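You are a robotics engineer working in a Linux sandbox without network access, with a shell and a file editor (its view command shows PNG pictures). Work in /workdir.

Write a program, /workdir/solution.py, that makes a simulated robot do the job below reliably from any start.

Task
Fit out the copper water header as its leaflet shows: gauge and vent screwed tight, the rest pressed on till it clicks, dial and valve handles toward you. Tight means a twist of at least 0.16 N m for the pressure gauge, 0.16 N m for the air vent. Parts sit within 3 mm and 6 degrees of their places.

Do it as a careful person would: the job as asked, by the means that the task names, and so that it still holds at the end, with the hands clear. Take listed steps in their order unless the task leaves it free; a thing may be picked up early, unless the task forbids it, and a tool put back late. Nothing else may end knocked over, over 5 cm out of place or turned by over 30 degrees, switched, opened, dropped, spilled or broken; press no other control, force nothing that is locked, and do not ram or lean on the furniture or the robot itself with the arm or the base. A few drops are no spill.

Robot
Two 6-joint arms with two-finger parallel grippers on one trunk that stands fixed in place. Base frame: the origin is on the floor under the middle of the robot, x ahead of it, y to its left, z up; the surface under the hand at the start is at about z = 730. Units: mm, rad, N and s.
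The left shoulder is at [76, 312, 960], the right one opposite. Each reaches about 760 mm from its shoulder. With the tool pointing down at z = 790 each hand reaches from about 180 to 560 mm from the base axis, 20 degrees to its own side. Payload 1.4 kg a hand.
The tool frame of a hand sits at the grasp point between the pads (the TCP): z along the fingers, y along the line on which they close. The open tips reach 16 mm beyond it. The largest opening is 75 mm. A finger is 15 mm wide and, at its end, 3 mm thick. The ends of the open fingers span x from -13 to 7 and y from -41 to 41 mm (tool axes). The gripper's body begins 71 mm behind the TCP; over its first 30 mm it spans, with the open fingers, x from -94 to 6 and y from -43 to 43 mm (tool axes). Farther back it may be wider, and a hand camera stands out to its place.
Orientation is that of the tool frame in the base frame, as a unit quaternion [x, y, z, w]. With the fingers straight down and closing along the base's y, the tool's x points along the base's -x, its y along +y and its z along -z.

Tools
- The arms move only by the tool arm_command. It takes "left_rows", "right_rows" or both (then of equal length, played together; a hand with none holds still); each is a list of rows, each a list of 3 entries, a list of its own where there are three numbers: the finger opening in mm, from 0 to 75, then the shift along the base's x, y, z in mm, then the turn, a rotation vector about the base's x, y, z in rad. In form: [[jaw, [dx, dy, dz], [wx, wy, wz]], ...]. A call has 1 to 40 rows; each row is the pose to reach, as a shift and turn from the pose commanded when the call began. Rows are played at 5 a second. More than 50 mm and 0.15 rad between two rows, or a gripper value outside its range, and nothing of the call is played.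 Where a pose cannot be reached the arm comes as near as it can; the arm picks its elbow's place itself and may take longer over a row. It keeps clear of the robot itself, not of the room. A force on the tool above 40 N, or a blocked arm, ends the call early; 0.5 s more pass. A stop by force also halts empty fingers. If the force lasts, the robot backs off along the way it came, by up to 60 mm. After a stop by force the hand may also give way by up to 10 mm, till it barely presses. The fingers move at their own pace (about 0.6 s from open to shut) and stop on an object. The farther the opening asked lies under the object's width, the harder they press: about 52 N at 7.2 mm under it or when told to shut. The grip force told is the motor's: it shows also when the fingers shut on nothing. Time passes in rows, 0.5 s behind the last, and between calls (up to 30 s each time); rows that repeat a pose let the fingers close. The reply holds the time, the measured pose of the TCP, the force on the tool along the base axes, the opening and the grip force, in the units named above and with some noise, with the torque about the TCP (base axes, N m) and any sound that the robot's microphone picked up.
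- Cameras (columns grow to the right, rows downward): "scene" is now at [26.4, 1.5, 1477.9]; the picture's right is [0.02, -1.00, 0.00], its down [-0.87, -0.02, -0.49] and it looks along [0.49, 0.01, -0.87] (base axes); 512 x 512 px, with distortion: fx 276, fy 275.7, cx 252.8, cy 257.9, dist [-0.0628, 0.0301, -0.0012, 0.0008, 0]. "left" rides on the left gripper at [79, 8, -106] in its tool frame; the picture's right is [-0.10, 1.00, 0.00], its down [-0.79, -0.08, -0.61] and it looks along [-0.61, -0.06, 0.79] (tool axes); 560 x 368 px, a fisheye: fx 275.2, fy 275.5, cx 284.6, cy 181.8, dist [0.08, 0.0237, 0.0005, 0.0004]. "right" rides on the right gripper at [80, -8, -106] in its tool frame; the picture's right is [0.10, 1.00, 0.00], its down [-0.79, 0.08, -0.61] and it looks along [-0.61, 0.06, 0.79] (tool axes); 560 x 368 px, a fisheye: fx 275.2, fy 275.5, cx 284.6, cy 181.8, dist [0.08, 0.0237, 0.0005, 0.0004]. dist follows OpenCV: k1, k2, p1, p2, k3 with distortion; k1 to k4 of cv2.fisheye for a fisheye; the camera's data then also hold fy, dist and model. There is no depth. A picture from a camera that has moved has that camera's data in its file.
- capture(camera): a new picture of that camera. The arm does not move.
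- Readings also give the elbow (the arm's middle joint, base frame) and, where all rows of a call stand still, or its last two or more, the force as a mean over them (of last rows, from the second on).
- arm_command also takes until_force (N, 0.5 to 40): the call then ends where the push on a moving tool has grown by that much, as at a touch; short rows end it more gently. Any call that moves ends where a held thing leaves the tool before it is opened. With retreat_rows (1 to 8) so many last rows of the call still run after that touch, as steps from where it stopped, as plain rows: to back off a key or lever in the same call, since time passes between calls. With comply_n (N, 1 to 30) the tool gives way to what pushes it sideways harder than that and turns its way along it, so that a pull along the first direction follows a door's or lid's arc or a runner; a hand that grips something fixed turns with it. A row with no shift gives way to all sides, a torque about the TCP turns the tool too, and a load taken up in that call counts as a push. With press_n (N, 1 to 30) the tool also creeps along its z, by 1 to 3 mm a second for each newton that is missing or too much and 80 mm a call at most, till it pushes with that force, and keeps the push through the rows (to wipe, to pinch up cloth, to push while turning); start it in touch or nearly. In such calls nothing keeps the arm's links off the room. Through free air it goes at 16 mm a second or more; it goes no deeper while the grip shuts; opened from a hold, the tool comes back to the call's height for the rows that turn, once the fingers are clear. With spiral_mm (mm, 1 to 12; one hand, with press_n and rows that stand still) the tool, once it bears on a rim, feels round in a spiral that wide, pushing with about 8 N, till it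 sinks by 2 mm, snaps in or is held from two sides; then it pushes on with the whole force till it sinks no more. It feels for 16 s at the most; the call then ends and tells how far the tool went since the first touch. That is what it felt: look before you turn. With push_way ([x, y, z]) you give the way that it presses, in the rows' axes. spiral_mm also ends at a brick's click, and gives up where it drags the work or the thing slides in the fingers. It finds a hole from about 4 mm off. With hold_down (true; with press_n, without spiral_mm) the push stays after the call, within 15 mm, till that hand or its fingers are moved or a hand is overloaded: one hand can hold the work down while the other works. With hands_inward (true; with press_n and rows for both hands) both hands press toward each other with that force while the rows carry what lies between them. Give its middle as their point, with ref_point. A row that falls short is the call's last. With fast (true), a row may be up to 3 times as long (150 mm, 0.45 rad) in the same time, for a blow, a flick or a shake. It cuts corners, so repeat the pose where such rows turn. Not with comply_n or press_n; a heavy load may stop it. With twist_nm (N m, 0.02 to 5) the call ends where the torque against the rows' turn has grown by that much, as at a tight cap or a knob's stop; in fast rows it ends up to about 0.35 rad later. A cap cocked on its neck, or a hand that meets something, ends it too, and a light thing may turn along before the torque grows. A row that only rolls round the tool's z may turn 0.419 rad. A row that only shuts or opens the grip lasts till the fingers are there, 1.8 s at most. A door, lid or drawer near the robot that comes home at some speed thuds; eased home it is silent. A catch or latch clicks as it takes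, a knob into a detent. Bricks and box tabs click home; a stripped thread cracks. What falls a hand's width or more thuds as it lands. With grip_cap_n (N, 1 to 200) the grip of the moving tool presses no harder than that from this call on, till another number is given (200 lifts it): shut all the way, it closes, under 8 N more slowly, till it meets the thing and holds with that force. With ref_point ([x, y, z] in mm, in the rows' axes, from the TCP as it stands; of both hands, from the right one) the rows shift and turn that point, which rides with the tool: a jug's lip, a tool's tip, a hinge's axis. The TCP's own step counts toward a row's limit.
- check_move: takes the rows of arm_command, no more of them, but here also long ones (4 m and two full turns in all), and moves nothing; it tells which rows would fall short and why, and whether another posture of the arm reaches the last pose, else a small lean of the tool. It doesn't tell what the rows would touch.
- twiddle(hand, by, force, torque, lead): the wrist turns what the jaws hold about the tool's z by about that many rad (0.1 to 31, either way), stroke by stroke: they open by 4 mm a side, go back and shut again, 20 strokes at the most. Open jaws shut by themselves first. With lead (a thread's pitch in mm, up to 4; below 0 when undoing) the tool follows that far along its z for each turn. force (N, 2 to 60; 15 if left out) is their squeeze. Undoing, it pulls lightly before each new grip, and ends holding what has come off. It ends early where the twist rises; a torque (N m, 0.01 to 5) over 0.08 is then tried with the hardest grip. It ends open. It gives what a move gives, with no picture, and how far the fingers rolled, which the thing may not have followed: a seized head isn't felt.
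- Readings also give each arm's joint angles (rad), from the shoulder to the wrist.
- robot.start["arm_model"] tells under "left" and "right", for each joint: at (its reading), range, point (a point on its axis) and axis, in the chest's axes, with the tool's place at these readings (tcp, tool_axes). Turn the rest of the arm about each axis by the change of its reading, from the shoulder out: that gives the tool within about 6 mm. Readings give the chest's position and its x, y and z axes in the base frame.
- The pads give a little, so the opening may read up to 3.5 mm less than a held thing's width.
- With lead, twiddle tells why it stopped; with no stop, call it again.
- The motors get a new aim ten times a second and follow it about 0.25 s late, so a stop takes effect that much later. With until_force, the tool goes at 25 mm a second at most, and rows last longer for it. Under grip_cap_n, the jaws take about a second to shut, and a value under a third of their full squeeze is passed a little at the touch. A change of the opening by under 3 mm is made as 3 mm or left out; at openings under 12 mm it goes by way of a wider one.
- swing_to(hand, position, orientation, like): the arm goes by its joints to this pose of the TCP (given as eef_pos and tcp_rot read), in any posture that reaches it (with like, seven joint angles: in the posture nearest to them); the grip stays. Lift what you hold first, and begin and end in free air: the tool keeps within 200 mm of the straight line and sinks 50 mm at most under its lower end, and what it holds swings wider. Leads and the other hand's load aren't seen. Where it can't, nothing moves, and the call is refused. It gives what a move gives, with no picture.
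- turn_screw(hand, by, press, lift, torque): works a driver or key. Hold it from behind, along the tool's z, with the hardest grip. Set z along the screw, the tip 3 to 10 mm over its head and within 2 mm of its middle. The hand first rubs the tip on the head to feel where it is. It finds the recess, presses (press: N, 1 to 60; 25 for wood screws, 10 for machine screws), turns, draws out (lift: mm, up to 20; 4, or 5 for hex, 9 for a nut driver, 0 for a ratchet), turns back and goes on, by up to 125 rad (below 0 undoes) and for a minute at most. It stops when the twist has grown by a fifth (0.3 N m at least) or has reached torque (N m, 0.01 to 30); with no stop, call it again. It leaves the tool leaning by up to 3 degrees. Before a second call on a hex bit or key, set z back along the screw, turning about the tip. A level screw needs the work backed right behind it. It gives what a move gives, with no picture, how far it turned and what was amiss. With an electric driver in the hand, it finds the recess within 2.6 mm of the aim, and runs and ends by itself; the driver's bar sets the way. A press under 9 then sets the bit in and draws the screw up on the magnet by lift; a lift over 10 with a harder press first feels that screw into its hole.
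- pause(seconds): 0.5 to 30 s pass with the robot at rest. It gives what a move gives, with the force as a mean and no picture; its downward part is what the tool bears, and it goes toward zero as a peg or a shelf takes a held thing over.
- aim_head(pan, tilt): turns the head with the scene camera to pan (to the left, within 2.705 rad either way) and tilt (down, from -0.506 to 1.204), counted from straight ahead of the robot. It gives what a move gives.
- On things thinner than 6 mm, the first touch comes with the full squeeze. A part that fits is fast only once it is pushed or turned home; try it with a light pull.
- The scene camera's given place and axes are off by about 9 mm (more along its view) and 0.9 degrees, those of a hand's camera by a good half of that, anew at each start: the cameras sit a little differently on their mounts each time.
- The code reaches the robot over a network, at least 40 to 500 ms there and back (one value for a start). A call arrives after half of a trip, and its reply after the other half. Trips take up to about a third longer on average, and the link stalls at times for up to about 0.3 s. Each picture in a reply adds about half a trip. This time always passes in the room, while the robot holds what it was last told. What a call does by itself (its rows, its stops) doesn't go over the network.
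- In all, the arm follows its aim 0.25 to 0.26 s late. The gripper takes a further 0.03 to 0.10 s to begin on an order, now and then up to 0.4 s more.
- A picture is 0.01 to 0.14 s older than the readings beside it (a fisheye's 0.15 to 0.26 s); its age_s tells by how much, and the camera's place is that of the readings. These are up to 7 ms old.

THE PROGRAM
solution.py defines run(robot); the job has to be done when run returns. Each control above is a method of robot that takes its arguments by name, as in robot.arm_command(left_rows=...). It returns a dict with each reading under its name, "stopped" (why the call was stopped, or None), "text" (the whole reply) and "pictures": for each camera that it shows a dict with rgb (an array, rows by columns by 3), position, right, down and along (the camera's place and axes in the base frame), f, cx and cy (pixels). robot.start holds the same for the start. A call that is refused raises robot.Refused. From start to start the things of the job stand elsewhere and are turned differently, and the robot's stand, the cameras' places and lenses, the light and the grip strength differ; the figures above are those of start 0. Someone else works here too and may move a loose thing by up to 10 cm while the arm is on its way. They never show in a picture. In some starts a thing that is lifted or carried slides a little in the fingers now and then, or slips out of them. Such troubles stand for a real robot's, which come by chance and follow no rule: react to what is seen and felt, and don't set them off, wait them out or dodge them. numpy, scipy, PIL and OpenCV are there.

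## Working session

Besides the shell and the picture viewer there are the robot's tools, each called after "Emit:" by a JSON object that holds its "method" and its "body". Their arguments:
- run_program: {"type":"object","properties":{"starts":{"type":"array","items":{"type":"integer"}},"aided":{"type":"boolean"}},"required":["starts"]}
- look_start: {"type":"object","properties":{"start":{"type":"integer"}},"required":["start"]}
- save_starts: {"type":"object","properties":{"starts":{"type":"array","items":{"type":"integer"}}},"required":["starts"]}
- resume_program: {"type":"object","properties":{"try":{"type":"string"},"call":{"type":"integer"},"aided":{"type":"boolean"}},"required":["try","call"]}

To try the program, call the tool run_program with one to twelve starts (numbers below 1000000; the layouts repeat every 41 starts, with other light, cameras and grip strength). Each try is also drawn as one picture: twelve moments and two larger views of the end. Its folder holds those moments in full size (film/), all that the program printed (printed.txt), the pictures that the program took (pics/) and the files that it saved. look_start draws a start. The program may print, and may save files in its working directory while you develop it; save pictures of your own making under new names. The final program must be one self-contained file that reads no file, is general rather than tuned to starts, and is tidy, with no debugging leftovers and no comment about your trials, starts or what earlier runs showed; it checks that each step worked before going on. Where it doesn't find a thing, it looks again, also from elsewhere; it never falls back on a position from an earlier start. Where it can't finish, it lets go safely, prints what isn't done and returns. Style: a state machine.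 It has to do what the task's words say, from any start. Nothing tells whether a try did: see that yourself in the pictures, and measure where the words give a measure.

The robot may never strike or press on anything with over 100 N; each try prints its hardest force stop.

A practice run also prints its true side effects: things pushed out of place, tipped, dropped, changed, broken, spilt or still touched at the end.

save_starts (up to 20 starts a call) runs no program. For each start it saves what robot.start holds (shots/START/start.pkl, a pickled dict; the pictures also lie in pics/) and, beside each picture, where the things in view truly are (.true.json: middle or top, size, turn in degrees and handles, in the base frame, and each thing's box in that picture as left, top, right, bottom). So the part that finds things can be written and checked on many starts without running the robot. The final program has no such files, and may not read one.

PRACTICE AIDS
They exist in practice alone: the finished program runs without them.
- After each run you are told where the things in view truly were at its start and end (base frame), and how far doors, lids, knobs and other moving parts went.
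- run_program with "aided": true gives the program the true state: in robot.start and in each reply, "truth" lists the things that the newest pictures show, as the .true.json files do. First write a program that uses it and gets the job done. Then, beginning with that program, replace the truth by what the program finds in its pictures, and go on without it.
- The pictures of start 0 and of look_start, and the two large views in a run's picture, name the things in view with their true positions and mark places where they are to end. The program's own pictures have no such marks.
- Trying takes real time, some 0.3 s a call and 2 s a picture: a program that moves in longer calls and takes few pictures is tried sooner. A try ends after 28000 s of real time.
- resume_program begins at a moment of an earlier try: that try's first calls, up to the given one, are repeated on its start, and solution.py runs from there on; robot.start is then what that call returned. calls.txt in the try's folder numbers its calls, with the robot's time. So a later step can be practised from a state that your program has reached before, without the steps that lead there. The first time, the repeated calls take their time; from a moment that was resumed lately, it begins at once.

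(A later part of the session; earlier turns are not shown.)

```bash
cd /workdir && sed -n 92,135p src/j_workplace.py; cat rec.py; cat lib.py; cat train.py
```

```text
        x, y, z = part.pose[:3, 3] - self.place(part)[:3, 3]
        part.seated = np.hypot(x, y) < 6 and -5 < z < part.kind.entry - 2 and part.pose[2, 2] > np.cos(8 * DEG)
        if part.kind.threaded and not part.captive and abs(self.twist(part)) > 3.5 * DEG:
            part.seated = False
        if not part.seated:
            part.fast, part.turned, part.presses = False, 0.0, 0

    def scene(self, without=None):
        held = [hand.part for hand in self.hands.values()]
        return self.fixed + [p for p in self.parts if p.pose is not None and p is not without and p not in held]

    def room(self, without=None, more=()):
        if self.header is None:
            return Room(self.fixed)
        return Room([*self.scene(without)[1:], Thing(OTHER_KIT, self.header.pose), *more], self.header.pose)

    def take(self, side):
        """Parks the arms, all but the one on this side, and gives the hand to work with."""
        for hand in sorted(self.hands.values(), key=lambda h: h.q[0]):
            if hand.side != side and np.abs(hand.q - PARKED).max() > 0.1:
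                self.hand = hand
                hand.travel(self.room(), PARKED)
        self.hand = self.hands.get(side, self.hand)
        return self.hand

    def spots(self, room, count=5):
        """Free places on the bench before the header that the arms reach well."""
        x, y = grid(np.arange(-165, -70, 15), np.arange(-260, 241, 20))
        points = apply(self.header.pose, np.stack([x, y, 0 * x + 15], 1))
        free = room.gaps(points, 45.0)
        strain = np.stack([np.abs(np.linalg.norm((points - shoulder(s))[:, :2], axis=1) - 400) for s in SIGN], 1)
        costs = strain.min(1) + 0.4 * strain.max(1) - 4 * free + 1.5 * np.maximum(-120 - x, 0)
        costs, spots = np.where(free > 0, costs, np.inf), []
        while len(spots) < count and np.isfinite(costs.min()):
            spots.append(points[costs.argmin()] - 15 * EZ)
            costs[np.linalg.norm(points - points[costs.argmin()], axis=1) < 75] = np.inf
        return np.reshape(spots, (-1, 3))

    # ---- the fixed things

    def head_view(self, pan, tilt=0.95):
        self.robot.aim_head(pan=float(pan), tilt=tilt)
        picture = self.robot.capture(camera="scene")["pictures"]["scene"]
        return View(picture, stated_pose(picture), spread_of(6, 0.6 * DEG))


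# ======== dev only ========
import pickle, os, time, sys, traceback
np.set_printoptions(precision=2, suppress=True, linewidth=170)
def snapshot(W):
    return dict(parts=[{k:list(v) if isinstance(v,list) else v for k,v in p.__dict__.items() if k not in ('shape','kind','base')} for p in W.parts],
                hands={s:dict(arm=(h.arm.error.copy(),h.arm.spread.copy()),fingers=(h.fingers.pose,h.fingers.spread),part=h.part and W.parts.index(h.part),
                              rest={k:v for k,v in h.__dict__.items() if k not in('robot','arm','fingers','part')}) for s,h in W.hands.items()},
                side=W.hand.side,header=W.header and W.header.pose, leaflet=W.leaflet and W.leaflet.pose)
def restore(W,S):
    for p,d in zip(W.parts,S['parts']): p.__dict__.update(d)
    for s,h in W.hands.items():
        d=S['hands'][s];h.arm.error,h.arm.spread=(a.copy() for a in d['arm']);h.fingers.pose,h.fingers.spread=d['fingers'];h.part=None if d['part'] is None else W.parts[d['part']];h.__dict__.update(d['rest'])
    W.fixed=W.fixed[:1];W.hand=W.hands[S.get('side','left')]
    if S['header'] is not None:
        W.header,W.leaflet=Thing(HEADER,S['header'],FIRM),Thing(LEAFLET,S['leaflet']);W.fixed+=[W.header,Thing(TIMBER,S['header']),W.leaflet]
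def job_state(J):
    def enc(v):
        if isinstance(v,Part): return ('PART',J.world.parts.index(v))
        if isinstance(v,Hand): return ('HAND',v.side)
        if isinstance(v,list): return [enc(a) for a in v]
        if type(v).__name__=='State': return ('STATE',v.name)
        if isinstance(v,Route): return ('ROUTE',v.spots,v.errand)
        return v
    return {k:enc(v) for k,v in J.__dict__.items() if k not in('world','views')}
def job_restore(J,d):
    def dec(v):
        if isinstance(v,tuple) and v and isinstance(v[0],str) and v[0] in('PART','HAND','STATE'): return J.world.parts[v[1]] if v[0]=='PART' else J.world.hands[v[1]] if v[0]=='HAND' else State[v[1]]
        if isinstance(v,list): return [dec(a) for a in v]
        return v
    J.__dict__.update({k:dec(v) for k,v in d.items() if k!='hand'})
    if d.get('hand'): J.world.hand=dec(d['hand'])
    if isinstance(J.route,tuple): W=J.world;J.route=Route({s:h.arm for s,h in W.hands.items()},W.room(J.part),J.part.kind,W.place(J.part),*J.route[1:])
def read_log(path):
    out=[]
    with open(path,'rb') as f:
        while True:
            try: out.append(pickle.load(f))
            except Exception: return out
class Rec:
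    def __init__(s,robot):
        s.r=robot;s.start=robot.start;s.Refused=robot.Refused;s.n=0;s.f=open('rec.pkl','wb');s.W=None;s.last=robot.start;s.t0=time.time();s.truth={};s.pics=0;s.label='ORIENT'
    def put(s,**k): pickle.dump(dict(n=s.n,**k),s.f);s.f.flush()
    def __getattr__(s,name):
        def call(**k):
            before=snapshot(s.W) if name=='capture' and s.W else None
            r=getattr(s.r,name)(**k);s.n+=1;d=dict(r);d.pop('arm_model',None)
            if name=='capture':
                s.pics+=1;d['pictures']={c:dict(p,rgb=cv2.imencode('.png',p['rgb'])[1]) for c,p in r['pictures'].items()}
                s.truth=r.get('truth')
            else: s.last=r
            s.put(call=name,args=k,reply=d,before=before);return r
        return call
def mark(J,label,quiet=False):
    R=J.world.robot;R.put(mark=label,world=snapshot(J.world),job=job_state(J),times=(R.last.get('time_s',0),time.time()-R.t0,time.process_time(),R.pics))
    if not quiet: print('[%d] %s t=%.0f real=%.0f cpu=%.0f pics=%d'%(R.n,label,R.last.get('time_s',0),time.time()-R.t0,time.process_time(),R.pics),flush=True)
_look=Workplace.look
def _look_logged(W,hand,*a,**k):
    v=_look(W,hand,*a,**k)
    if isinstance(W.robot,Rec): W.robot.put(view=v.pose,side=hand.side,sure=v.sure,world=snapshot(W),caller=sys._getframe(1).f_code.co_name)
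    return v
Workplace.look=_look_logged
def begin(robot,resume=None):
    """resume = (run, call) picks up the last mark made at that call"""
    R=Rec(robot)
    if resume:
        L=read_log('/workdir/runs/%s/rec.pkl'%resume[0]);m=[e for e in L if 'mark' in e and e['n']==resume[1]][0]
        first=L[0]['start'];R.start=first;J=Job(R);restore(J.world,m['world']);job_restore(J,m['job']);R.n=m['n'];R.label=m['mark']
    else: J=Job(R)
    R.put(start={k:v for k,v in R.start.items() if k!='arm_model'});R.W=J.world
    return J
def deg(d): return np.concatenate([d[:3],d[3:]/DEG])
"""dev helpers"""
from dev import *
from PIL import Image
MOUNT0={h:pose([79.5,8*s,-106],Rotation.from_matrix(np.array([[-0.096*s,-0.787,-0.609],[0.9953,-0.076*s,-0.059*s],[0,-0.612,0.791]])).as_matrix()) for h,s in SIGN.items()}
MS=pickle.load(open('/workdir/fing.pkl','rb'))[1]
LF=pickle.load(open('/workdir/leaf.pkl','rb'))
def leaf(st,H): x0,a=LF[st%41];return H@pose([x0-6,0,0])@spin(EZ,a*DEG)@pose([97,0,0])
def hsv_shares(rgb):
    f=cv2.GaussianBlur(rgb,(0,0),0.7).astype(np.float32)/255
    hsv=cv2.cvtColor(f,cv2.COLOR_RGB2HSV);h,s,v=hsv[...,0],hsv[...,1],hsv[...,2]
    wood=(h>20)&(h<55)&(s>.15)&(s<.65)&(v>.35)
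    m=np.median(f[wood],0) if wood.sum()>3000 else np.array([.7,.6,.42])
    g=np.array([.70,.60,.42])/m; f=np.clip(f*(g/g.mean()*g.mean()**.5).astype(np.float32),0,1)
    hsv=cv2.cvtColor(f,cv2.COLOR_RGB2HSV);h,s,v=hsv[...,0],hsv[...,1],hsv[...,2]
    S=np.zeros(rgb.shape[:2]+(MATERIALS,),np.float32)
    cu=(h>12)&(h<32)&(s>.52)&(v>.15); S[...,COPPER]=S[...,ORANGE]=cu
    S[...,BRASS]=(h>=35)&(h<55)&(s>.74)&(v>.25)
    S[...,RED]=((h<=12)|(h>340))&(s>.5)&(v>.15); S[...,BLUE]=(h>195)&(h<245)&(s>.45)&(v>.2)
    dark=(v<.3)&(s<.45)|(v<.12); S[...,BLACK]=dark*.7; S[...,BORE]=(v<.3)*.7;S[...,ROBOT]=dark*.3
    S[...,WHITE]=S[...,PAPER]=S[...,DIAL]=(s<.2)&(v>.45)
    S[...,WOOD]=wood
    return cv2.GaussianBlur(S,(0,0),0.6)
class Cam(View):
    def __init__(s,p,T,spread=None,pivot=(0,0,0)): s.lens=Lens(p);s.pose=T;s.spread=spread;s.pivot=pivot;s.riders=[]
class RawView(Cam):
    def __init__(s,p,*a): super().__init__(p,*a); s.rgb=p['rgb'].astype(np.float32); s.mask=None; s.last=np.zeros(0),np.zeros(0)
    def edges(self,pixels,normals,labels,reach):
        if not len(pixels): return np.zeros(0),np.zeros(0)
        st=np.arange(-reach-2,reach+2.01,.25); line=pixels[:,None]+normals[:,None]*st[:,None]; tang=normals[:,::-1]*[1,-1]
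        c=sum(cv2.remap(self.rgb,*(line+tang[:,None]*k).astype(np.float32).transpose(2,0,1).copy(),cv2.INTER_CUBIC,borderMode=cv2.BORDER_REPLICATE) for k in(-.7,0,.7))/3
        n=len(st); d=c[:,n//2+6:n//2+11].mean(1)-c[:,n//2-10:n//2-5].mean(1)
        pr=(c*unit(d)[:,None]).sum(-1); g=(pr[:,6:]-pr[:,:-6])[:,5:-5]; s2=st[8:-8]
        b=np.clip(np.argmax(g*np.exp(-.5*(s2/(1.5*reach))**2),1),1,len(s2)-2); r=np.arange(len(b))
        a0,a1,a2=g[r,b-1],g[r,b],g[r,b+1]; den=a0-2*a1+a2
        off=s2[b]+.25*np.clip(.5*(a0-a2)/np.where(den<-1e-6,den,-1e9),-1,1)
        thick=(labels[:,1]==labels[:,2])&(labels[:,3]==labels[:,4])
        w=np.clip((a1-8)/25,0,1)*(b>1)*(b<len(s2)-2)*thick
        if self.mask is not None: q=pixels.astype(int); w=w*(self.mask[q[:,1],q[:,0]]==0)
        self.last=off,w
        return off,w
COL=dict(red=RED,blue=BLUE,white=WHITE,orange=ORANGE)
@lru_cache(None)
def shape_of(n):
    w=n.split()
    return valve_shape(COL[w[0]]) if w[1]=='valve' else pipe_shape(COL[w[0]]) if w[1]=='pipe' else dict(cap=cap_shape,vent=vent_shape,gauge=gauge_shape)[w[1]]()
def is_part(t): return t['name'].split()[-1] in('valve','pipe','cap','vent','gauge')
def part_poses(t):
    """the poses that fit a truth entry (yaw = heading of its local x)"""
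    k=t['name'].split()[-1]; c=np.array(t['centre']); sz=np.array(t['size'])
    mid=[0,-5,32] if k=='valve' else [0,0,sz[2]/2]
    Fix=spin(EZ,-np.pi/2)   # my x (handle, dial) = its -y
    out=[]
    if t['tilt']==0: Rs=[spin(EZ,t['yaw']*DEG)]
    else:
        Rs=[]; zr=t['foot_top_z'][1]-t['foot_top_z'][0]
        ro=np.arange(0,360,1.)*DEG; R=spin(EY,t['tilt']*DEG)@spin(EZ,ro)
        ext=np.abs(R[:,2,:3])@sz; e=np.abs(ext-zr)
        for i in range(360):
            if e[i]<1.6 and e[i]<=e[i-1] and e[i]<e[(i+1)%360]: Rs.append(spin(EZ,t['yaw']*DEG-heading(R[i,:3,0]))@R[i])
    return [pose(c)@R@pose(-np.array(mid))@Fix for R in Rs]
def montage(ims,cols,name='a',rot=True):
    ims=[i[::-1,::-1] if rot and i.shape[0]!=i.shape[1] else i for i in ims]
    w=max(i.shape[1] for i in ims);h=max(i.shape[0] for i in ims);M=np.zeros((h*((len(ims)+cols-1)//cols),w*cols,3),np.uint8)
    for k,i in enumerate(ims): M[k//cols*h:k//cols*h+i.shape[0],k%cols*w:k%cols*w+i.shape[1]]=i
    Image.fromarray(M).save(f'/workdir/v/{name}.png')
def overlay(rgb,view,scene,s=2,things=None,col=(0,255,0)):
    im=cv2.resize(rgb,None,fx=s,fy=s,interpolation=cv2.INTER_CUBIC)
    px=view.contour(scene,things or scene)[2]
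    q=np.rint((px+.5)*s-.5).astype(int); im[q[:,1],q[:,0]]=col; im[q[:,1],q[:,0]+1]=col
    return im
PAL=np.array([[90,90,90],[190,160,110],[200,220,200],[120,0,160],[200,90,30],[230,200,0],[10,10,10],[255,0,0],[0,60,255],[255,255,255],[0,130,0]],np.float32)
def paint(S): return np.clip(S[...,:11].astype(np.float32)@PAL/255,0,255).astype(np.uint8)
exec(open('/workdir/rec.py').read())
class Fake:
    Refused=RuntimeError
    def __init__(s,start): s.start=start
    def capture(s,camera): return {'pictures':{camera:s.p}}
    def aim_head(s,**k): pass
def rundir(run): return sorted(glob.glob(f'/workdir/runs/{run}*'))[0] if not os.path.isdir(f'/workdir/runs/{run}') else f'/workdir/runs/{run}'
import glob
def reclog(run): return read_log(rundir(run)+'/rec.pkl')
def pic_of(e):
    p=dict(next(iter(e['reply']['pictures'].values())));p['rgb']=cv2.imdecode(p['rgb'],1);return p
def looks(L):
    """list of dict(n,p,side,before,after,view)"""
    out=[]
    for e in L:
        if e.get('call')=='capture': out.append(dict(n=e['n'],e=e,side=e['args']['camera'],before=e['before'],after=None,view=None))
        elif 'view' in e and out: out[-1].update(after=e['world'],view=e['view'])
    return out
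def world_of(L,S):
    W=Workplace(Fake(L[0]['start']));restore(W,S);return W
def cam_of(W,k,p=None):
    p=p or pic_of(k['e'])
    if k['side']=='scene': return Cam(p,stated_pose(p))
    h=W.hands[k['side']];v=Cam(p,k['view']);v.riders=[Thing(finger_shape(round(h.width,1)),h.fingers.pose)]
    return v
"""train.py MINUTES LR PROCS [init.pkl] out.pkl : hogwild training of the U-Net"""
from mklab import *
from scipy.linalg.blas import sgemm
import multiprocessing as mp
LAYERS=[(3,3,12),(2,12,24),(3,24,24),(2,24,32),(3,32,32),(2,32,32),(3,32,32),(2,32,32),(3,32,32),(3,32,32),(3,32,32),(3,32,24),(3,24,12),(3,12,16),(1,16,11)];SK={10:6,11:4,12:2,13:0};LAST=14
f32=np.float32;C=128;SET=np.zeros((20,11),f32)
for i,s in enumerate(SETS): SET[i,s]=1
sizes=[(n*n*a*b,b) for n,a,b in LAYERS];NP=sum(a+b for a,b in sizes)
def split(v):
    out=[];o=0
    for n,a,b in LAYERS: out.append((v[o:o+n*n*a*b].reshape(n*n,a,b),v[o+n*n*a*b:o+n*n*a*b+b]));o+=n*n*a*b+b
    return out
def conv(x,W,b):
    h,w,c=x.shape;n=len(W)
    if n==1: return (x.reshape(-1,c)@W[0]+b).reshape(h,w,-1),x
    if n==4: x=x.reshape(h//2,2,w//2,2,c).transpose(0,2,1,3,4).reshape(-1,4*c);return (x@W.reshape(4*c,-1)+b).reshape(h//2,w//2,-1),x
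    p=np.zeros((h+3,w+2,c),f32);p[1:h+1,1:w+1]=x;p=p.reshape(-1,c);M=h*(w+2);y=np.empty((M,len(b)),f32);y[:]=b
    for k in range(9): o=k//3*(w+2)+k%3;sgemm(1,W[k].T,p[o:o+M].T,1,y.T,overwrite_c=1)
    return y.reshape(h,w+2,-1)[:,:w],p
def back(d,W,p,gW,gb,need=True):
    h,w,c=d.shape;n=len(W)
    if n!=9:
        d=d.reshape(-1,c);gb+=np.ones(len(d),f32)@d;gW+=(p.reshape(len(d),-1).T@d).reshape(gW.shape);e=d@W.reshape(-1,c).T
        return e.reshape(h,w,-1) if n==1 else e.reshape(h,w,2,2,-1).transpose(0,2,1,3,4).reshape(2*h,2*w,-1)
    D=np.zeros((h,w+2,c),f32);D[:,:w]=d;D=D.reshape(-1,c);M=len(D);gb+=np.ones(M,f32)@D;e=np.zeros_like(p) if need else None
    for k in range(9):
        o=k//3*(w+2)+k%3;gW[k]+=p[o:o+M].T@D
        if need: sgemm(1,W[k].T,D.T,1,e[o:o+M].T,trans_a=1,overwrite_c=1)
    if need: return e.reshape(h+3,w+2,-1)[1:h+1,1:w+1]
def up(x): return x.repeat(2,0).repeat(2,1)
def dn(d): d=d[::2]+d[1::2];return d[:,::2]+d[:,1::2]
def step(P,G,x,lab,wt):
    A=[];K=[]
    for i,(W,b) in enumerate(P):
        if i in SK: x=up(x)+A[SK[i]]
        y,p=conv(x,W,b);x=np.maximum(y,0) if i<LAST else y;A.append(x);K.append(p)
    z=np.ascontiguousarray(x.reshape(-1,11).T);e=np.exp(z-z.max(0));e+=1e-20;p=e/e.sum(0);l=lab.reshape(-1,3);f=l[:,2]/f32(255);wt=wt.ravel()
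    a=p*SET.T[:,l[:,0]];sa=a.sum(0)+1e-20;d=p-a*(f/sa);loss=-f*np.log(sa);k=np.flatnonzero(f<1)
    a=p[:,k]*SET.T[:,l[k,1]];sa=a.sum(0)+1e-20;d[:,k]-=a*((1-f[k])/sa);loss[k]-=(1-f[k])*np.log(sa)-(1-f[k])*np.log(1-f[k])-f[k]*np.log(f[k])
    d=np.ascontiguousarray((d*wt).T).reshape(x.shape);S={}
    for i in range(LAST,-1,-1):
        if i in S: d=d+S[i]
        if i<LAST: d=d*(A[i]>0)
        d=back(d,P[i][0],K[i],*G[i],i>0)
        if i in SK: S[SK[i]]=d;d=dn(d)
    return loss@wt
def index(files):
    cache='data/index.pkl';I=pickle.load(open(cache,'rb')) if os.path.exists(cache) else {};rng=np.random.default_rng(0)
    for f in files:
        if f not in I:
            m=np.load(f)[...,3];I[f]={}
            for c in range(13):
                q=np.argwhere(m==c)
                if len(q)>8: I[f][c]=(len(q),q[rng.integers(len(q),size=24)].astype(np.int16))
    pickle.dump(I,open(cache,'wb'));return I
CW=np.array([.07,.06,.05,.08,.12,.15,.14,.06,.05,.17,.04,.01,.005]);CW/=CW.sum()
def work(rank,buf,minutes,lr,files,I,out):
    rng=np.random.default_rng(rank+int(time.time()));v=np.frombuffer(buf,f32);P=split(v);g=np.zeros(NP,f32);G=split(g);m=0*g;s=0*g;t0=time.time();n=0;L=[];last=t0;ema=v.copy()
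    pool={c:[f for f in files if c in I[f]] for c in range(13)};cum={c:np.cumsum([I[f][c][0]**.25 for f in pool[c]]) for c in pool}
    border=np.zeros((C,C),f32);border[6:-6,6:-6]=1/C**2/5;ker=np.ones((5,5),np.uint8)
    while (u:=(time.time()-t0)/60/minutes)<1:
        g[:]=0;l=0
        for _ in range(5):
            c=rng.choice(13,p=CW)
            if not pool[c]: c=BRASS
            f=pool[c][np.searchsorted(cum[c],rng.random()*cum[c][-1])];D=np.load(f,mmap_mode='r');q=I[f][c][1][rng.integers(24)]+rng.integers(-44,45,2)-C//2
            q=np.clip(q,-8,np.array(D.shape[:2])-C+8);lo=np.maximum(-q,0);hi=np.maximum(q+C-D.shape[:2],0);d=np.array(D[q[0]+lo[0]:q[0]+C,q[1]+lo[1]:q[1]+C])
            if lo.any() or hi.any(): d=np.pad(d,((lo[0],hi[0]),(lo[1],hi[1]),(0,0)),'edge')
            d=np.rot90(d,rng.integers(4));d=d[::-1] if rng.random()<.5 else d;x=d[...,:3].astype(f32)/255;lab=np.ascontiguousarray(d[...,3:])
            if rng.random()<.85:
                if rng.random()<.3: x=cv2.GaussianBlur(x,(0,0),rng.uniform(.4,.9))
                grey=x@np.full((3,3),1/3,f32);x=np.maximum(grey+(x-grey)*f32(np.exp(rng.normal()*.08)),0)
                x=(x*2)**f32(np.exp(rng.normal()*.1))*np.exp(rng.normal()*.18+rng.normal()*.04*np.array([1,0,-1.3])+rng.normal(size=3)*.02).astype(f32)/2
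                if rng.random()<.4: x=x+rng.standard_normal(x.shape,f32)*f32(rng.uniform(.003,.022))
            kit=np.where((lab[...,0]>=ROBOT)&(lab[...,0]<13),lab[...,0],0).astype(np.uint8);edge=cv2.dilate(kit,ker)!=cv2.erode(kit,ker)
            l+=step(P,G,features(np.clip(x,0,1)*255),lab,border*(1+2*edge+(kit>ROBOT)).astype(f32))
        n+=1;L.append(l);nrm=np.linalg.norm(g);avg=nrm if n==1 else .98*avg+.02*min(nrm,2*avg);g*=min(1,2*avg/nrm)
        m+=.1*(g-m);s+=.005*(g*g-s);a=lr*min(n/150,1)*min(1,(1-u)/.7+.01);v-=f32(a)*(m/(np.sqrt(s/(1-.995**n))+1e-8)+.01*v)
        if rank==0 and time.time()-last>120: print(n,'%.2f %.4f'%(u,np.mean(L)),flush=True);L=[];last=time.time();pickle.dump(v.copy(),open(out,'wb'))
def export(v,path='src/z_weights.py'):
    b=b''
    for W,bias in split(v): sc=(np.abs(W).max((0,1))/55+1e-9).astype(f32);b+=sc.tobytes()+bias.astype(f32).tobytes()+np.rint(W/sc).astype(np.int8).tobytes()
    t=base64.b85encode(zlib.compress(b,9)).decode()
    open(path,'w').write('# The weights of material_shares: for each layer its scales, its biases and its 8-bit steps.\nWEIGHTS = """\n'+'\n'.join(t[i:i+118] for i in range(0,len(t),118))+'\n"""\n')
if __name__=='__main__':
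    minutes,lr,procs=float(sys.argv[1]),float(sys.argv[2]),int(sys.argv[3]);out=sys.argv[-1]
    files=[f for f in sorted(glob.glob('data/*.npy')) if not os.environ.get('HOLD') or os.environ['HOLD'] not in f];I=index(files);buf=mp.RawArray('f',NP);v=np.frombuffer(buf,f32);rng=np.random.default_rng(0)
    if len(sys.argv)>5:
        w=pickle.load(open(sys.argv[4],'rb'))
        if len(w)<NP:
            a=sum(x+y for x,y in sizes[:7]);b=sum(x+y for x,y in sizes[:10]);v[:a]=w[:a];v[b:]=w[a:]
            for i,(W,bb) in enumerate(split(v)):
                if 7<=i<10: W[:]=rng.normal(size=W.shape)*np.sqrt(2/W.shape[0]/W.shape[1])*(.1 if i==9 else 1);bb[:]=.02
        else: v[:]=w
    else:
        for i,(W,b) in enumerate(split(v)): W[:]=rng.normal(size=W.shape)*np.sqrt((2 if i<8 else 1)/W.shape[0]/W.shape[1]);b[:]=.02
    print(NP,len(files),flush=True);ps=[mp.Process(target=work,args=(r,buf,minutes,lr,files,I,out)) for r in range(procs)]
    for p in ps: p.start()
    for p in ps: p.join()
    pickle.dump(v.copy(),open(out,'wb'))
```

```bash
cd /workdir && ls; ls t; ls runs 2>/dev/null | tail -20
```

```text
__pycache__
build.py
data
dev.py
ed.py
exp.py
feas.py
fing.pkl
lab.py
lab2.py
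lab2a.txt
lab2b.txt
leaf.pkl
lib.py
lv.py
mklab.py
mont.py
net1.pkl
net1m.pkl
net2.pkl
net3.pkl
old
pics
pm.py
py
rec.py
runs
shots
sim0.txt
solution.py
src
start0
t
train.py
train1.txt
train3.txt
up.py
v
aid.py
calls.py
cv.py
d.py
end.py
ev.py
fa.py
ff.py
full.py
jk.py
jk2.py
jk3.py
jn.py
k.py
off.py
q.py
sim.py
slip.py
slip2.py
snaps.py
st.py
tl.py
top.py
x1.py
x2.py
x3.py
x4.py
x5.py
xl.py
026_start30
027_start30
028_start30
029_start30
030_start30
031_start30
032_start30
033_start30
034_start30
035_start0
035_start1
035_start10
035_start21
035_start23
035_start26
035_start29
035_start3
036_start30
037_start30
038_start0
```

```bash
cd /workdir && cat t/tl.py t/ev.py t/calls.py t/snaps.py t/end.py; ./py t/tl.py 038_start0 | head -120
```

```text
"""timeline of a run: tl.py RUN [from to]"""
from lib import *
L=reclog(sys.argv[1]);lo,hi=(int(sys.argv[2]),int(sys.argv[3])) if len(sys.argv)>2 else (0,99999);out=[]
names=[p.name for p in kit()]
for e in L:
    if 'mark' in e and lo<=e['n']<=hi:
        j=e['job'];p=j['part'];nm=names[p[1]] if p else ''
        if e['mark']=='PICK': out.append('\n'+nm+' '+j['plan'][0][0].upper()+('' if j['plain'] else 'm')+('e' if j['route'][2] else '')+':')
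        if e['mark']=='SCREW': out.append('\n'+nm+':')
        out.append('%s[%d]'%(e['mark'],e['n']))
print(' '.join(out))
"""errors against the truth, look by look: ev.py RUN [from to]"""
from lib import *
run=rundir(sys.argv[1]);st=int(run.split('start')[1]);L=reclog(sys.argv[1]);lo,hi=(int(sys.argv[2]),int(sys.argv[3])) if len(sys.argv)>2 else (0,99999)
H=header_from_truth(start_truth(st));P=kit();state='';cur=None;truth=None
def err(d,i,truth,D):
    p=P[i];T=D@d['pose'];c=[]
    for t in truth:
        if is_part(t) and t['name'] in p.name:
            mid=[5,0,32] if p.kind.name=='valve' else [0,0,t['size'][2]/2]
            e=apply(T,mid)-np.array(t['centre']);tl=angle_between(T[:3,2],EZ)/DEG
            c.append((np.linalg.norm(e),'%s tilt %.1f/%.1f'%(e,tl,t['tilt'])+('' if p.kind.round else ' yaw %.1f'%(wrap(heading(T[:3,1])-t['yaw']*DEG)/DEG))+' foot %.0f'%(t['foot_top_z'][0]-730)))
    return min(c)[1] if c else '-'
if __name__=='__main__':
  for e in L:
    if 'mark' in e: state=e['mark'];cur=e['job']['part']
    if e.get('call')=='capture': truth=e['reply'].get('truth') or []
    if 'view' in e and lo<=e['n']<=hi:
        S=e['world'];D=H@inv(S['header']);h=S['hands'][e['side']];s='%d %s %s %s sure %.2f'%(e['n'],state,e.get('caller'),e['side'][0],e['sure'])
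        if cur and state not in('SURVEY',):
            d=S['parts'][cur[1]];s+=' '+d['name']+(' held %.2f '%h['rest']['sure'] if h['part'] is not None else ' ')+(err(d,cur[1],truth,D) if d['pose'] is not None else 'LOST')
        print(s)
"""calls.py RUN from to : calls with forces, looks with errors"""
from ev import *
side=None
for e in L:
    if 'mark' in e:
        state=e['mark'];cur=e['job']['part']
        if lo<=e['n']<=hi: print('--',state)
    if e.get('call')=='capture': truth=e['reply'].get('truth') or []
    if not lo<=e.get('n',-1)<=hi: continue
    if e.get('call')=='arm_command':
        a=e['args'];s='left' if 'left_rows' in a else 'right';r=e['reply'];rows=a[s+'_rows']
        print(e['n'],'n%d j%d'%(len(rows),rows[-1][0]),np.array(rows[-1][1]).round(1),'%.0f°'%(np.linalg.norm(rows[-1][2])/DEG),'at',r[s+'_eef_pos'],'F',r[s+'_force'],'Mz',r[s+'_moment'][2],'w',r[s+'_grip_width'],r.get('heard') or '',r['stopped'] or '')
    if 'view' in e:
        S=e['world'];D=H@inv(S['header']);h=S['hands'][e['side']];s='%d   LOOK %s %.2f'%(e['n'],e.get('caller'),e['sure'])
        if cur:
            d=S['parts'][cur[1]];s+=(' held %.2f '%h['rest']['sure'] if h['part'] is not None else ' ')+(err(d,cur[1],truth,D) if d['pose'] is not None else 'LOST')
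            s+=' true '+str([(apply(inv(H),t['centre']).round(0).tolist()) for t in truth if t['name'] in d['name']])
        print(s)
from lib import *
names=[p.name for p in kit()]
for run in sys.argv[1:]:
    L=reclog(run);st=None;out=[]
    for e in L:
        if 'mark' in e:
            if st=='PRESS': print(run[4:],nm,'lean %.0f'%lean,' '.join(out))
            st=e['mark'];out=[];p=e['job']['part'];nm=names[p[1]] if p else ''
            if st=='PRESS':
                h=e['world']['hands'][e['world']['side']]['rest'];lean=angle_between(h['reading'][:3,2],-EZ)/DEG;out.append('(%.0f)'%h['force'][2])
        if st=='PRESS' and e.get('call')=='arm_command':
            a=e['args'];s='left' if 'left_rows' in a else 'right';r=e['reply']
            if a[s+'_rows'][-1][0]==0: out.append('%.0f|%.0f%s%s'%(r[s+'_force'][2],np.hypot(*r[s+'_force'][:2]),'*' if r.get('heard') else '','!' if r['stopped'] else ''))
"""end.py RUN... : last true pose of each part against its place"""
from lib import *
for run in sys.argv[1:]:
    st=int(rundir(run).split('start')[1]);L=reclog(run);H=header_from_truth(start_truth(st));seen={}
    for e in L:
        if e.get('call')=='capture':
            for t in e['reply'].get('truth') or []:
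                if is_part(t):
                    c=apply(inv(H),t['centre']);k=t['name']+('' if 'cap' not in t['name'] else ' o' if c[1]<-50 else ' i')
                    seen[k]=(c,t)
    out=[]
    for p in kit():
        k=[k for k in seen if k.replace('stop cap o','outer stop cap').replace('stop cap i','inner stop cap')==p.name]
        if not k: out.append(p.name+' ?');continue
        c,t=seen[k[0]];mid=[5,0,32] if p.kind.name=='valve' else [0,0,t['size'][2]/2];e=c-apply(p.place,mid)
        out.append('%s %s t%d%s'%(''.join(w[0] for w in p.name.split()),e.round(1).tolist(),t['tilt'],'' if p.kind.round else ' y%d'%round(wrap((t['yaw']+90)*DEG-heading(H[:3,0]))/DEG)))
    print(run,' | '.join(out))
ORIENT[0] SURVEY[4] CHOOSE[25] 
pressure gauge L: PICK[25] CARRY[37] PUT_DOWN[39] CHOOSE[46] 
orange valve Lme: PICK[46] CARRY[54] PUT_DOWN[56] CHOOSE[61] 
pressure gauge L: PICK[61] CARRY[69] PUT_DOWN[71] CHOOSE[78] 
pressure gauge L: PICK[78] CARRY[89] PUT_DOWN[91] CHOOSE[98] 
pressure gauge L: PICK[98] CARRY[107] PUT_DOWN[109] CHOOSE[116] 
pressure gauge L: PICK[116] CARRY[124] SET_ON[126] CHOOSE[239] 
pressure gauge: SCREW[239] CHOOSE[349] 
air vent R: PICK[349] CARRY[359] PUT_DOWN[361] CHOOSE[367] 
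air vent R: PICK[367] CARRY[376] SET_ON[378] CHOOSE[393] 
air vent: SCREW[393] CHOOSE[494] 
white valve Rme: PICK[494] CARRY[502] PUT_DOWN[504] CHOOSE[510] 
outer stop cap R: PICK[510] CARRY[518] SET_ON[520] PRESS[532] CHOOSE[539] 
inner stop cap R: PICK[539] CARRY[549] SET_ON[551] PRESS[579] CHOOSE[588] 
orange valve R: PICK[588] CARRY[596] RECOVER[599] CARRY[601] PUT_DOWN[603] CHOOSE[610] 
orange valve R: PICK[610] CARRY[618] SET_ON[620] PRESS[633] CHOOSE[643] 
white valve L: PICK[643] CARRY[656] PUT_DOWN[658] CHOOSE[665] 
white valve R: PICK[665] CARRY[676] SET_ON[678] PRESS[688] CHOOSE[696] 
red valve Le: PICK[696] CARRY[706] PUT_DOWN[708] CHOOSE[715] 
blue valve Rm: PICK[715] CARRY[724] PUT_DOWN[726] CHOOSE[734] 
blue valve L: PICK[734] CARRY[745] PUT_DOWN[747] CHOOSE[754] 
blue valve L: PICK[754] CARRY[762] SET_ON[764] PRESS[777] CHOOSE[788] 
red valve L: PICK[788] CARRY[797] PUT_DOWN[799] CHOOSE[806] 
red valve L: PICK[806] CARRY[814] SET_ON[816] PRESS[831] CHOOSE[843] 
red valve L: PICK[843] PRESS[849] CHOOSE[855] 
orange pipe L: PICK[855] CARRY[863] SET_ON[865] PRESS[892] CHOOSE[899] 
white pipe L: PICK[899] CARRY[908] PUT_DOWN[910] CHOOSE[918] 
white pipe R: PICK[918] CARRY[927] SET_ON[929] PRESS[941] CHOOSE[950] 
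blue pipe L: PICK[950] CARRY[959] SET_ON[961] PRESS[984] CHOOSE[992] 
red pipe L: PICK[992] CARRY[1001] SET_ON[1003] PRESS[1015] CHOOSE[1024] CHOOSE[1024] SEEK[1024] CHOOSE[1029] CHOOSE[1029] SEEK[1029] CHOOSE[1034] CHOOSE[1034] SEEK[1034] CHOOSE[1039] CHOOSE[1039] INSPECT[1039] FINISH[1045] END[1047]
```

```bash
cd /workdir && cd t && ../py ev.py 038_start0 25 126 2>&1 | head -70; cd ..; ./py t/snaps.py 038_start0
```

```text
25 SURVEY look_at r sure 0.89
29 PICK follow l sure 0.71 pressure gauge [ 0.59 -0.01 -0.62] tilt 83.7/83.0 yaw -0.5 foot -6
31 PICK follow l sure 0.70 pressure gauge [ 0.72 -0.23 -0.97] tilt 83.8/83.0 yaw -0.5 foot -6
37 PICK pick l sure 0.83 pressure gauge held 0.79 [ 0.37 -1.33 -1.53] tilt 85.2/83.0 yaw -0.1 foot 23
39 CARRY carry l sure 0.58 pressure gauge held 0.54 [ 1.33  0.18 -2.52] tilt 89.0/87.0 yaw -0.5 foot 29
46 PUT_DOWN let_go l sure 0.76 pressure gauge [ 0.84  0.37 -1.76] tilt 90.4/90.0 yaw 0.3 foot 0
48 PICK follow l sure 0.88 orange valve [ 0.6  -0.37 -0.72] tilt 90.3/90.0 yaw -1.0 foot -7
50 PICK follow l sure 0.80 orange valve [ 0.35 -0.5  -0.93] tilt 90.4/90.0 yaw -1.4 foot -7
54 PICK pick l sure 0.80 orange valve held 0.71 [ 0.11 -0.79 -0.79] tilt 90.1/90.0 yaw -0.5 foot 18
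56 CARRY carry l sure 0.76 orange valve held 0.80 [-0.09  0.06 -1.21] tilt 89.8/90.0 yaw 0.7 foot 22
61 PUT_DOWN let_go l sure 0.86 orange valve [ 0.14  0.59 -1.28] tilt 90.4/90.0 yaw -1.4 foot -7
63 PICK follow l sure 0.78 pressure gauge [ 1.03 -1.06 -1.96] tilt 90.6/90.0 yaw 0.1 foot 0
65 PICK follow l sure 0.78 pressure gauge [ 0.78 -0.63 -1.64] tilt 90.3/90.0 yaw 0.0 foot 0
69 PICK pick l sure 0.65 pressure gauge held 0.33 [ 0.54 -0.15 -2.11] tilt 89.4/90.0 yaw 0.1 foot 25
71 CARRY carry l sure 0.90 pressure gauge held 0.96 [  2.88   4.78 -10.86] tilt 2.5/2.0 yaw -1.1 foot 28
78 PUT_DOWN let_go l sure 0.55 pressure gauge [ 0.1  -0.25  0.01] tilt 90.0/90.0 yaw 0.1 foot 0
80 PICK follow l sure 0.67 pressure gauge [ 0.9   0.55 -0.55] tilt 89.6/90.0 yaw 0.7 foot 0
82 PICK follow l sure 0.65 pressure gauge [ 0.82  0.25 -0.92] tilt 89.6/90.0 yaw 0.6 foot 0
89 PICK pick l sure 0.63 pressure gauge held 0.58 [ 0.13 -0.17 -1.73] tilt 90.0/90.0 yaw 0.5 foot 29
91 CARRY carry l sure 0.79 pressure gauge held 0.56 [ 0.16  0.49 -1.36] tilt 90.1/90.0 yaw 0.4 foot 32
98 PUT_DOWN let_go l sure 0.72 pressure gauge [ 0.49  0.89 -0.84] tilt 90.5/90.0 yaw 0.5 foot 0
100 PICK follow l sure 0.73 pressure gauge [ 1.14 -0.08 -1.65] tilt 90.5/90.0 yaw 0.4 foot 0
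102 PICK follow l sure 0.72 pressure gauge [ 0.86 -0.2  -1.59] tilt 90.2/90.0 yaw 0.6 foot 0
107 PICK pick l sure 0.67 pressure gauge held 0.40 [ 0.88  0.8  -1.71] tilt 89.6/90.0 yaw 0.4 foot 26
109 CARRY carry l sure 0.89 pressure gauge held 0.90 [  1.72   5.18 -13.18] tilt 2.3/2.0 yaw -0.9 foot 27
116 PUT_DOWN let_go l sure 0.74 pressure gauge [ 1.85  4.81 -0.93] tilt 3.1/0.0 yaw 1.3 foot 0
118 PICK follow l sure 0.80 pressure gauge [ 0.97  1.41 -1.05] tilt 0.7/0.0 yaw 0.8 foot 0
120 PICK follow l sure 0.73 pressure gauge [ 0.81  0.7  -1.44] tilt 0.6/0.0 yaw 0.5 foot 0
124 PICK pick l sure 0.79 pressure gauge held 0.49 [ 0.31  0.74 -0.44] tilt 1.3/0.0 yaw 0.4 foot 27
126 CARRY carry l sure 0.86 pressure gauge held 0.36 [-1.27 -0.03  0.19] tilt 1.3/1.0 yaw 0.0 foot 87
start0 outer stop cap lean 39 (10) 17|1 23|2* 25|15 12|4
start0 inner stop cap lean 31 (9) 11|1 15|2 20|3 24|3* 11|6 3|4
start0 orange valve lean 24 (11) 14|2 17|1 20|1 20|1* 9|5 -2|6
start0 white valve lean 34 (12) 17|1 19|4* 14|2 0|4
start0 blue valve lean 26 (9) 11|2 16|3 16|2 18|1 21|2* 10|6 0|5
start0 red valve lean 24 (8) 9|5 12|1 17|3 15|1* 7|5 -2|3 -2|1
start0 red valve lean 32 (2) 3|3
start0 orange pipe lean 46 (7) 13|2 19|1* 13|7 6|3
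start0 white pipe lean 35 (13) 17|2 23|3 27|3 7|4! 4|0 2|2
start0 blue pipe lean 32 (10) 16|3 23|2 29|3* 20|4 5|4
start0 red pipe lean 32 (8) 13|2 19|1 25|2 32|2* 21|8 2|7
```

```bash
cd /workdir && cat lv.py; ./py lv.py 038_start0 2 1.5 69 71 107 109
```

```text
"""lv.py RUN cols scale n... [f] [p] [c=l,t,r,b]: looks (by call number) with overlay; f = use final parts; p = painted; r = raw"""
from lib import *
L=reclog(sys.argv[1]);K=looks(L);cols,sc=int(sys.argv[2]),float(sys.argv[3]);A=sys.argv[4:];ns=[int(a) for a in A if a.isdigit()]
for a in A:
    if '-' in a and a[0].isdigit(): lo,hi=map(int,a.split('-'));ns+=list(range(lo,hi+1))
crop=[list(map(int,a[2:].split(','))) for a in A if a.startswith('c=')]
last=[e['world'] for e in L if 'world' in e][-1];ims=[]
for k in K:
    if k["view"] is None and k["side"]!="scene" or ns and k["n"] not in ns or (k['side']=='scene' and not ns): continue
    W=world_of(L,k['after'] or k['before']);p=pic_of(k['e'])
    if 'f' in A:
        for q,d in zip(W.parts,last['parts']): q.__dict__.update(d)
    v=cam_of(W,k,p);scene=W.scene();h=W.hands.get(k['side'])
    if h and h.part: scene=scene+[Thing(h.part.shape,v.pose@h.fingers.pose@inv(h.grasp))]
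    rgb=paint(material_shares(p['rgb'])) if 'p' in A else p['rgb']
    im=cv2.resize(rgb,None,fx=sc,fy=sc,interpolation=cv2.INTER_CUBIC)
    if 'r' not in A and len(scene)>1:
        px=v.contour(scene,scene[1:])[2];q=np.rint((px+.5)*sc-.5).astype(int);im[q[:,1],q[:,0]]=(0,255,0)
    if h: im=np.ascontiguousarray(im[::-1,::-1])
    if crop: l,t,r,b=(int(c*sc) for c in crop[0]);im=np.ascontiguousarray(im[t:b,l:r])
    cv2.putText(im,'%d %s'%(k['n'],k['side'][0]),(5,20),0,.7,(255,0,255),2);ims.append(im)
montage(ims,cols,'a',False)
```

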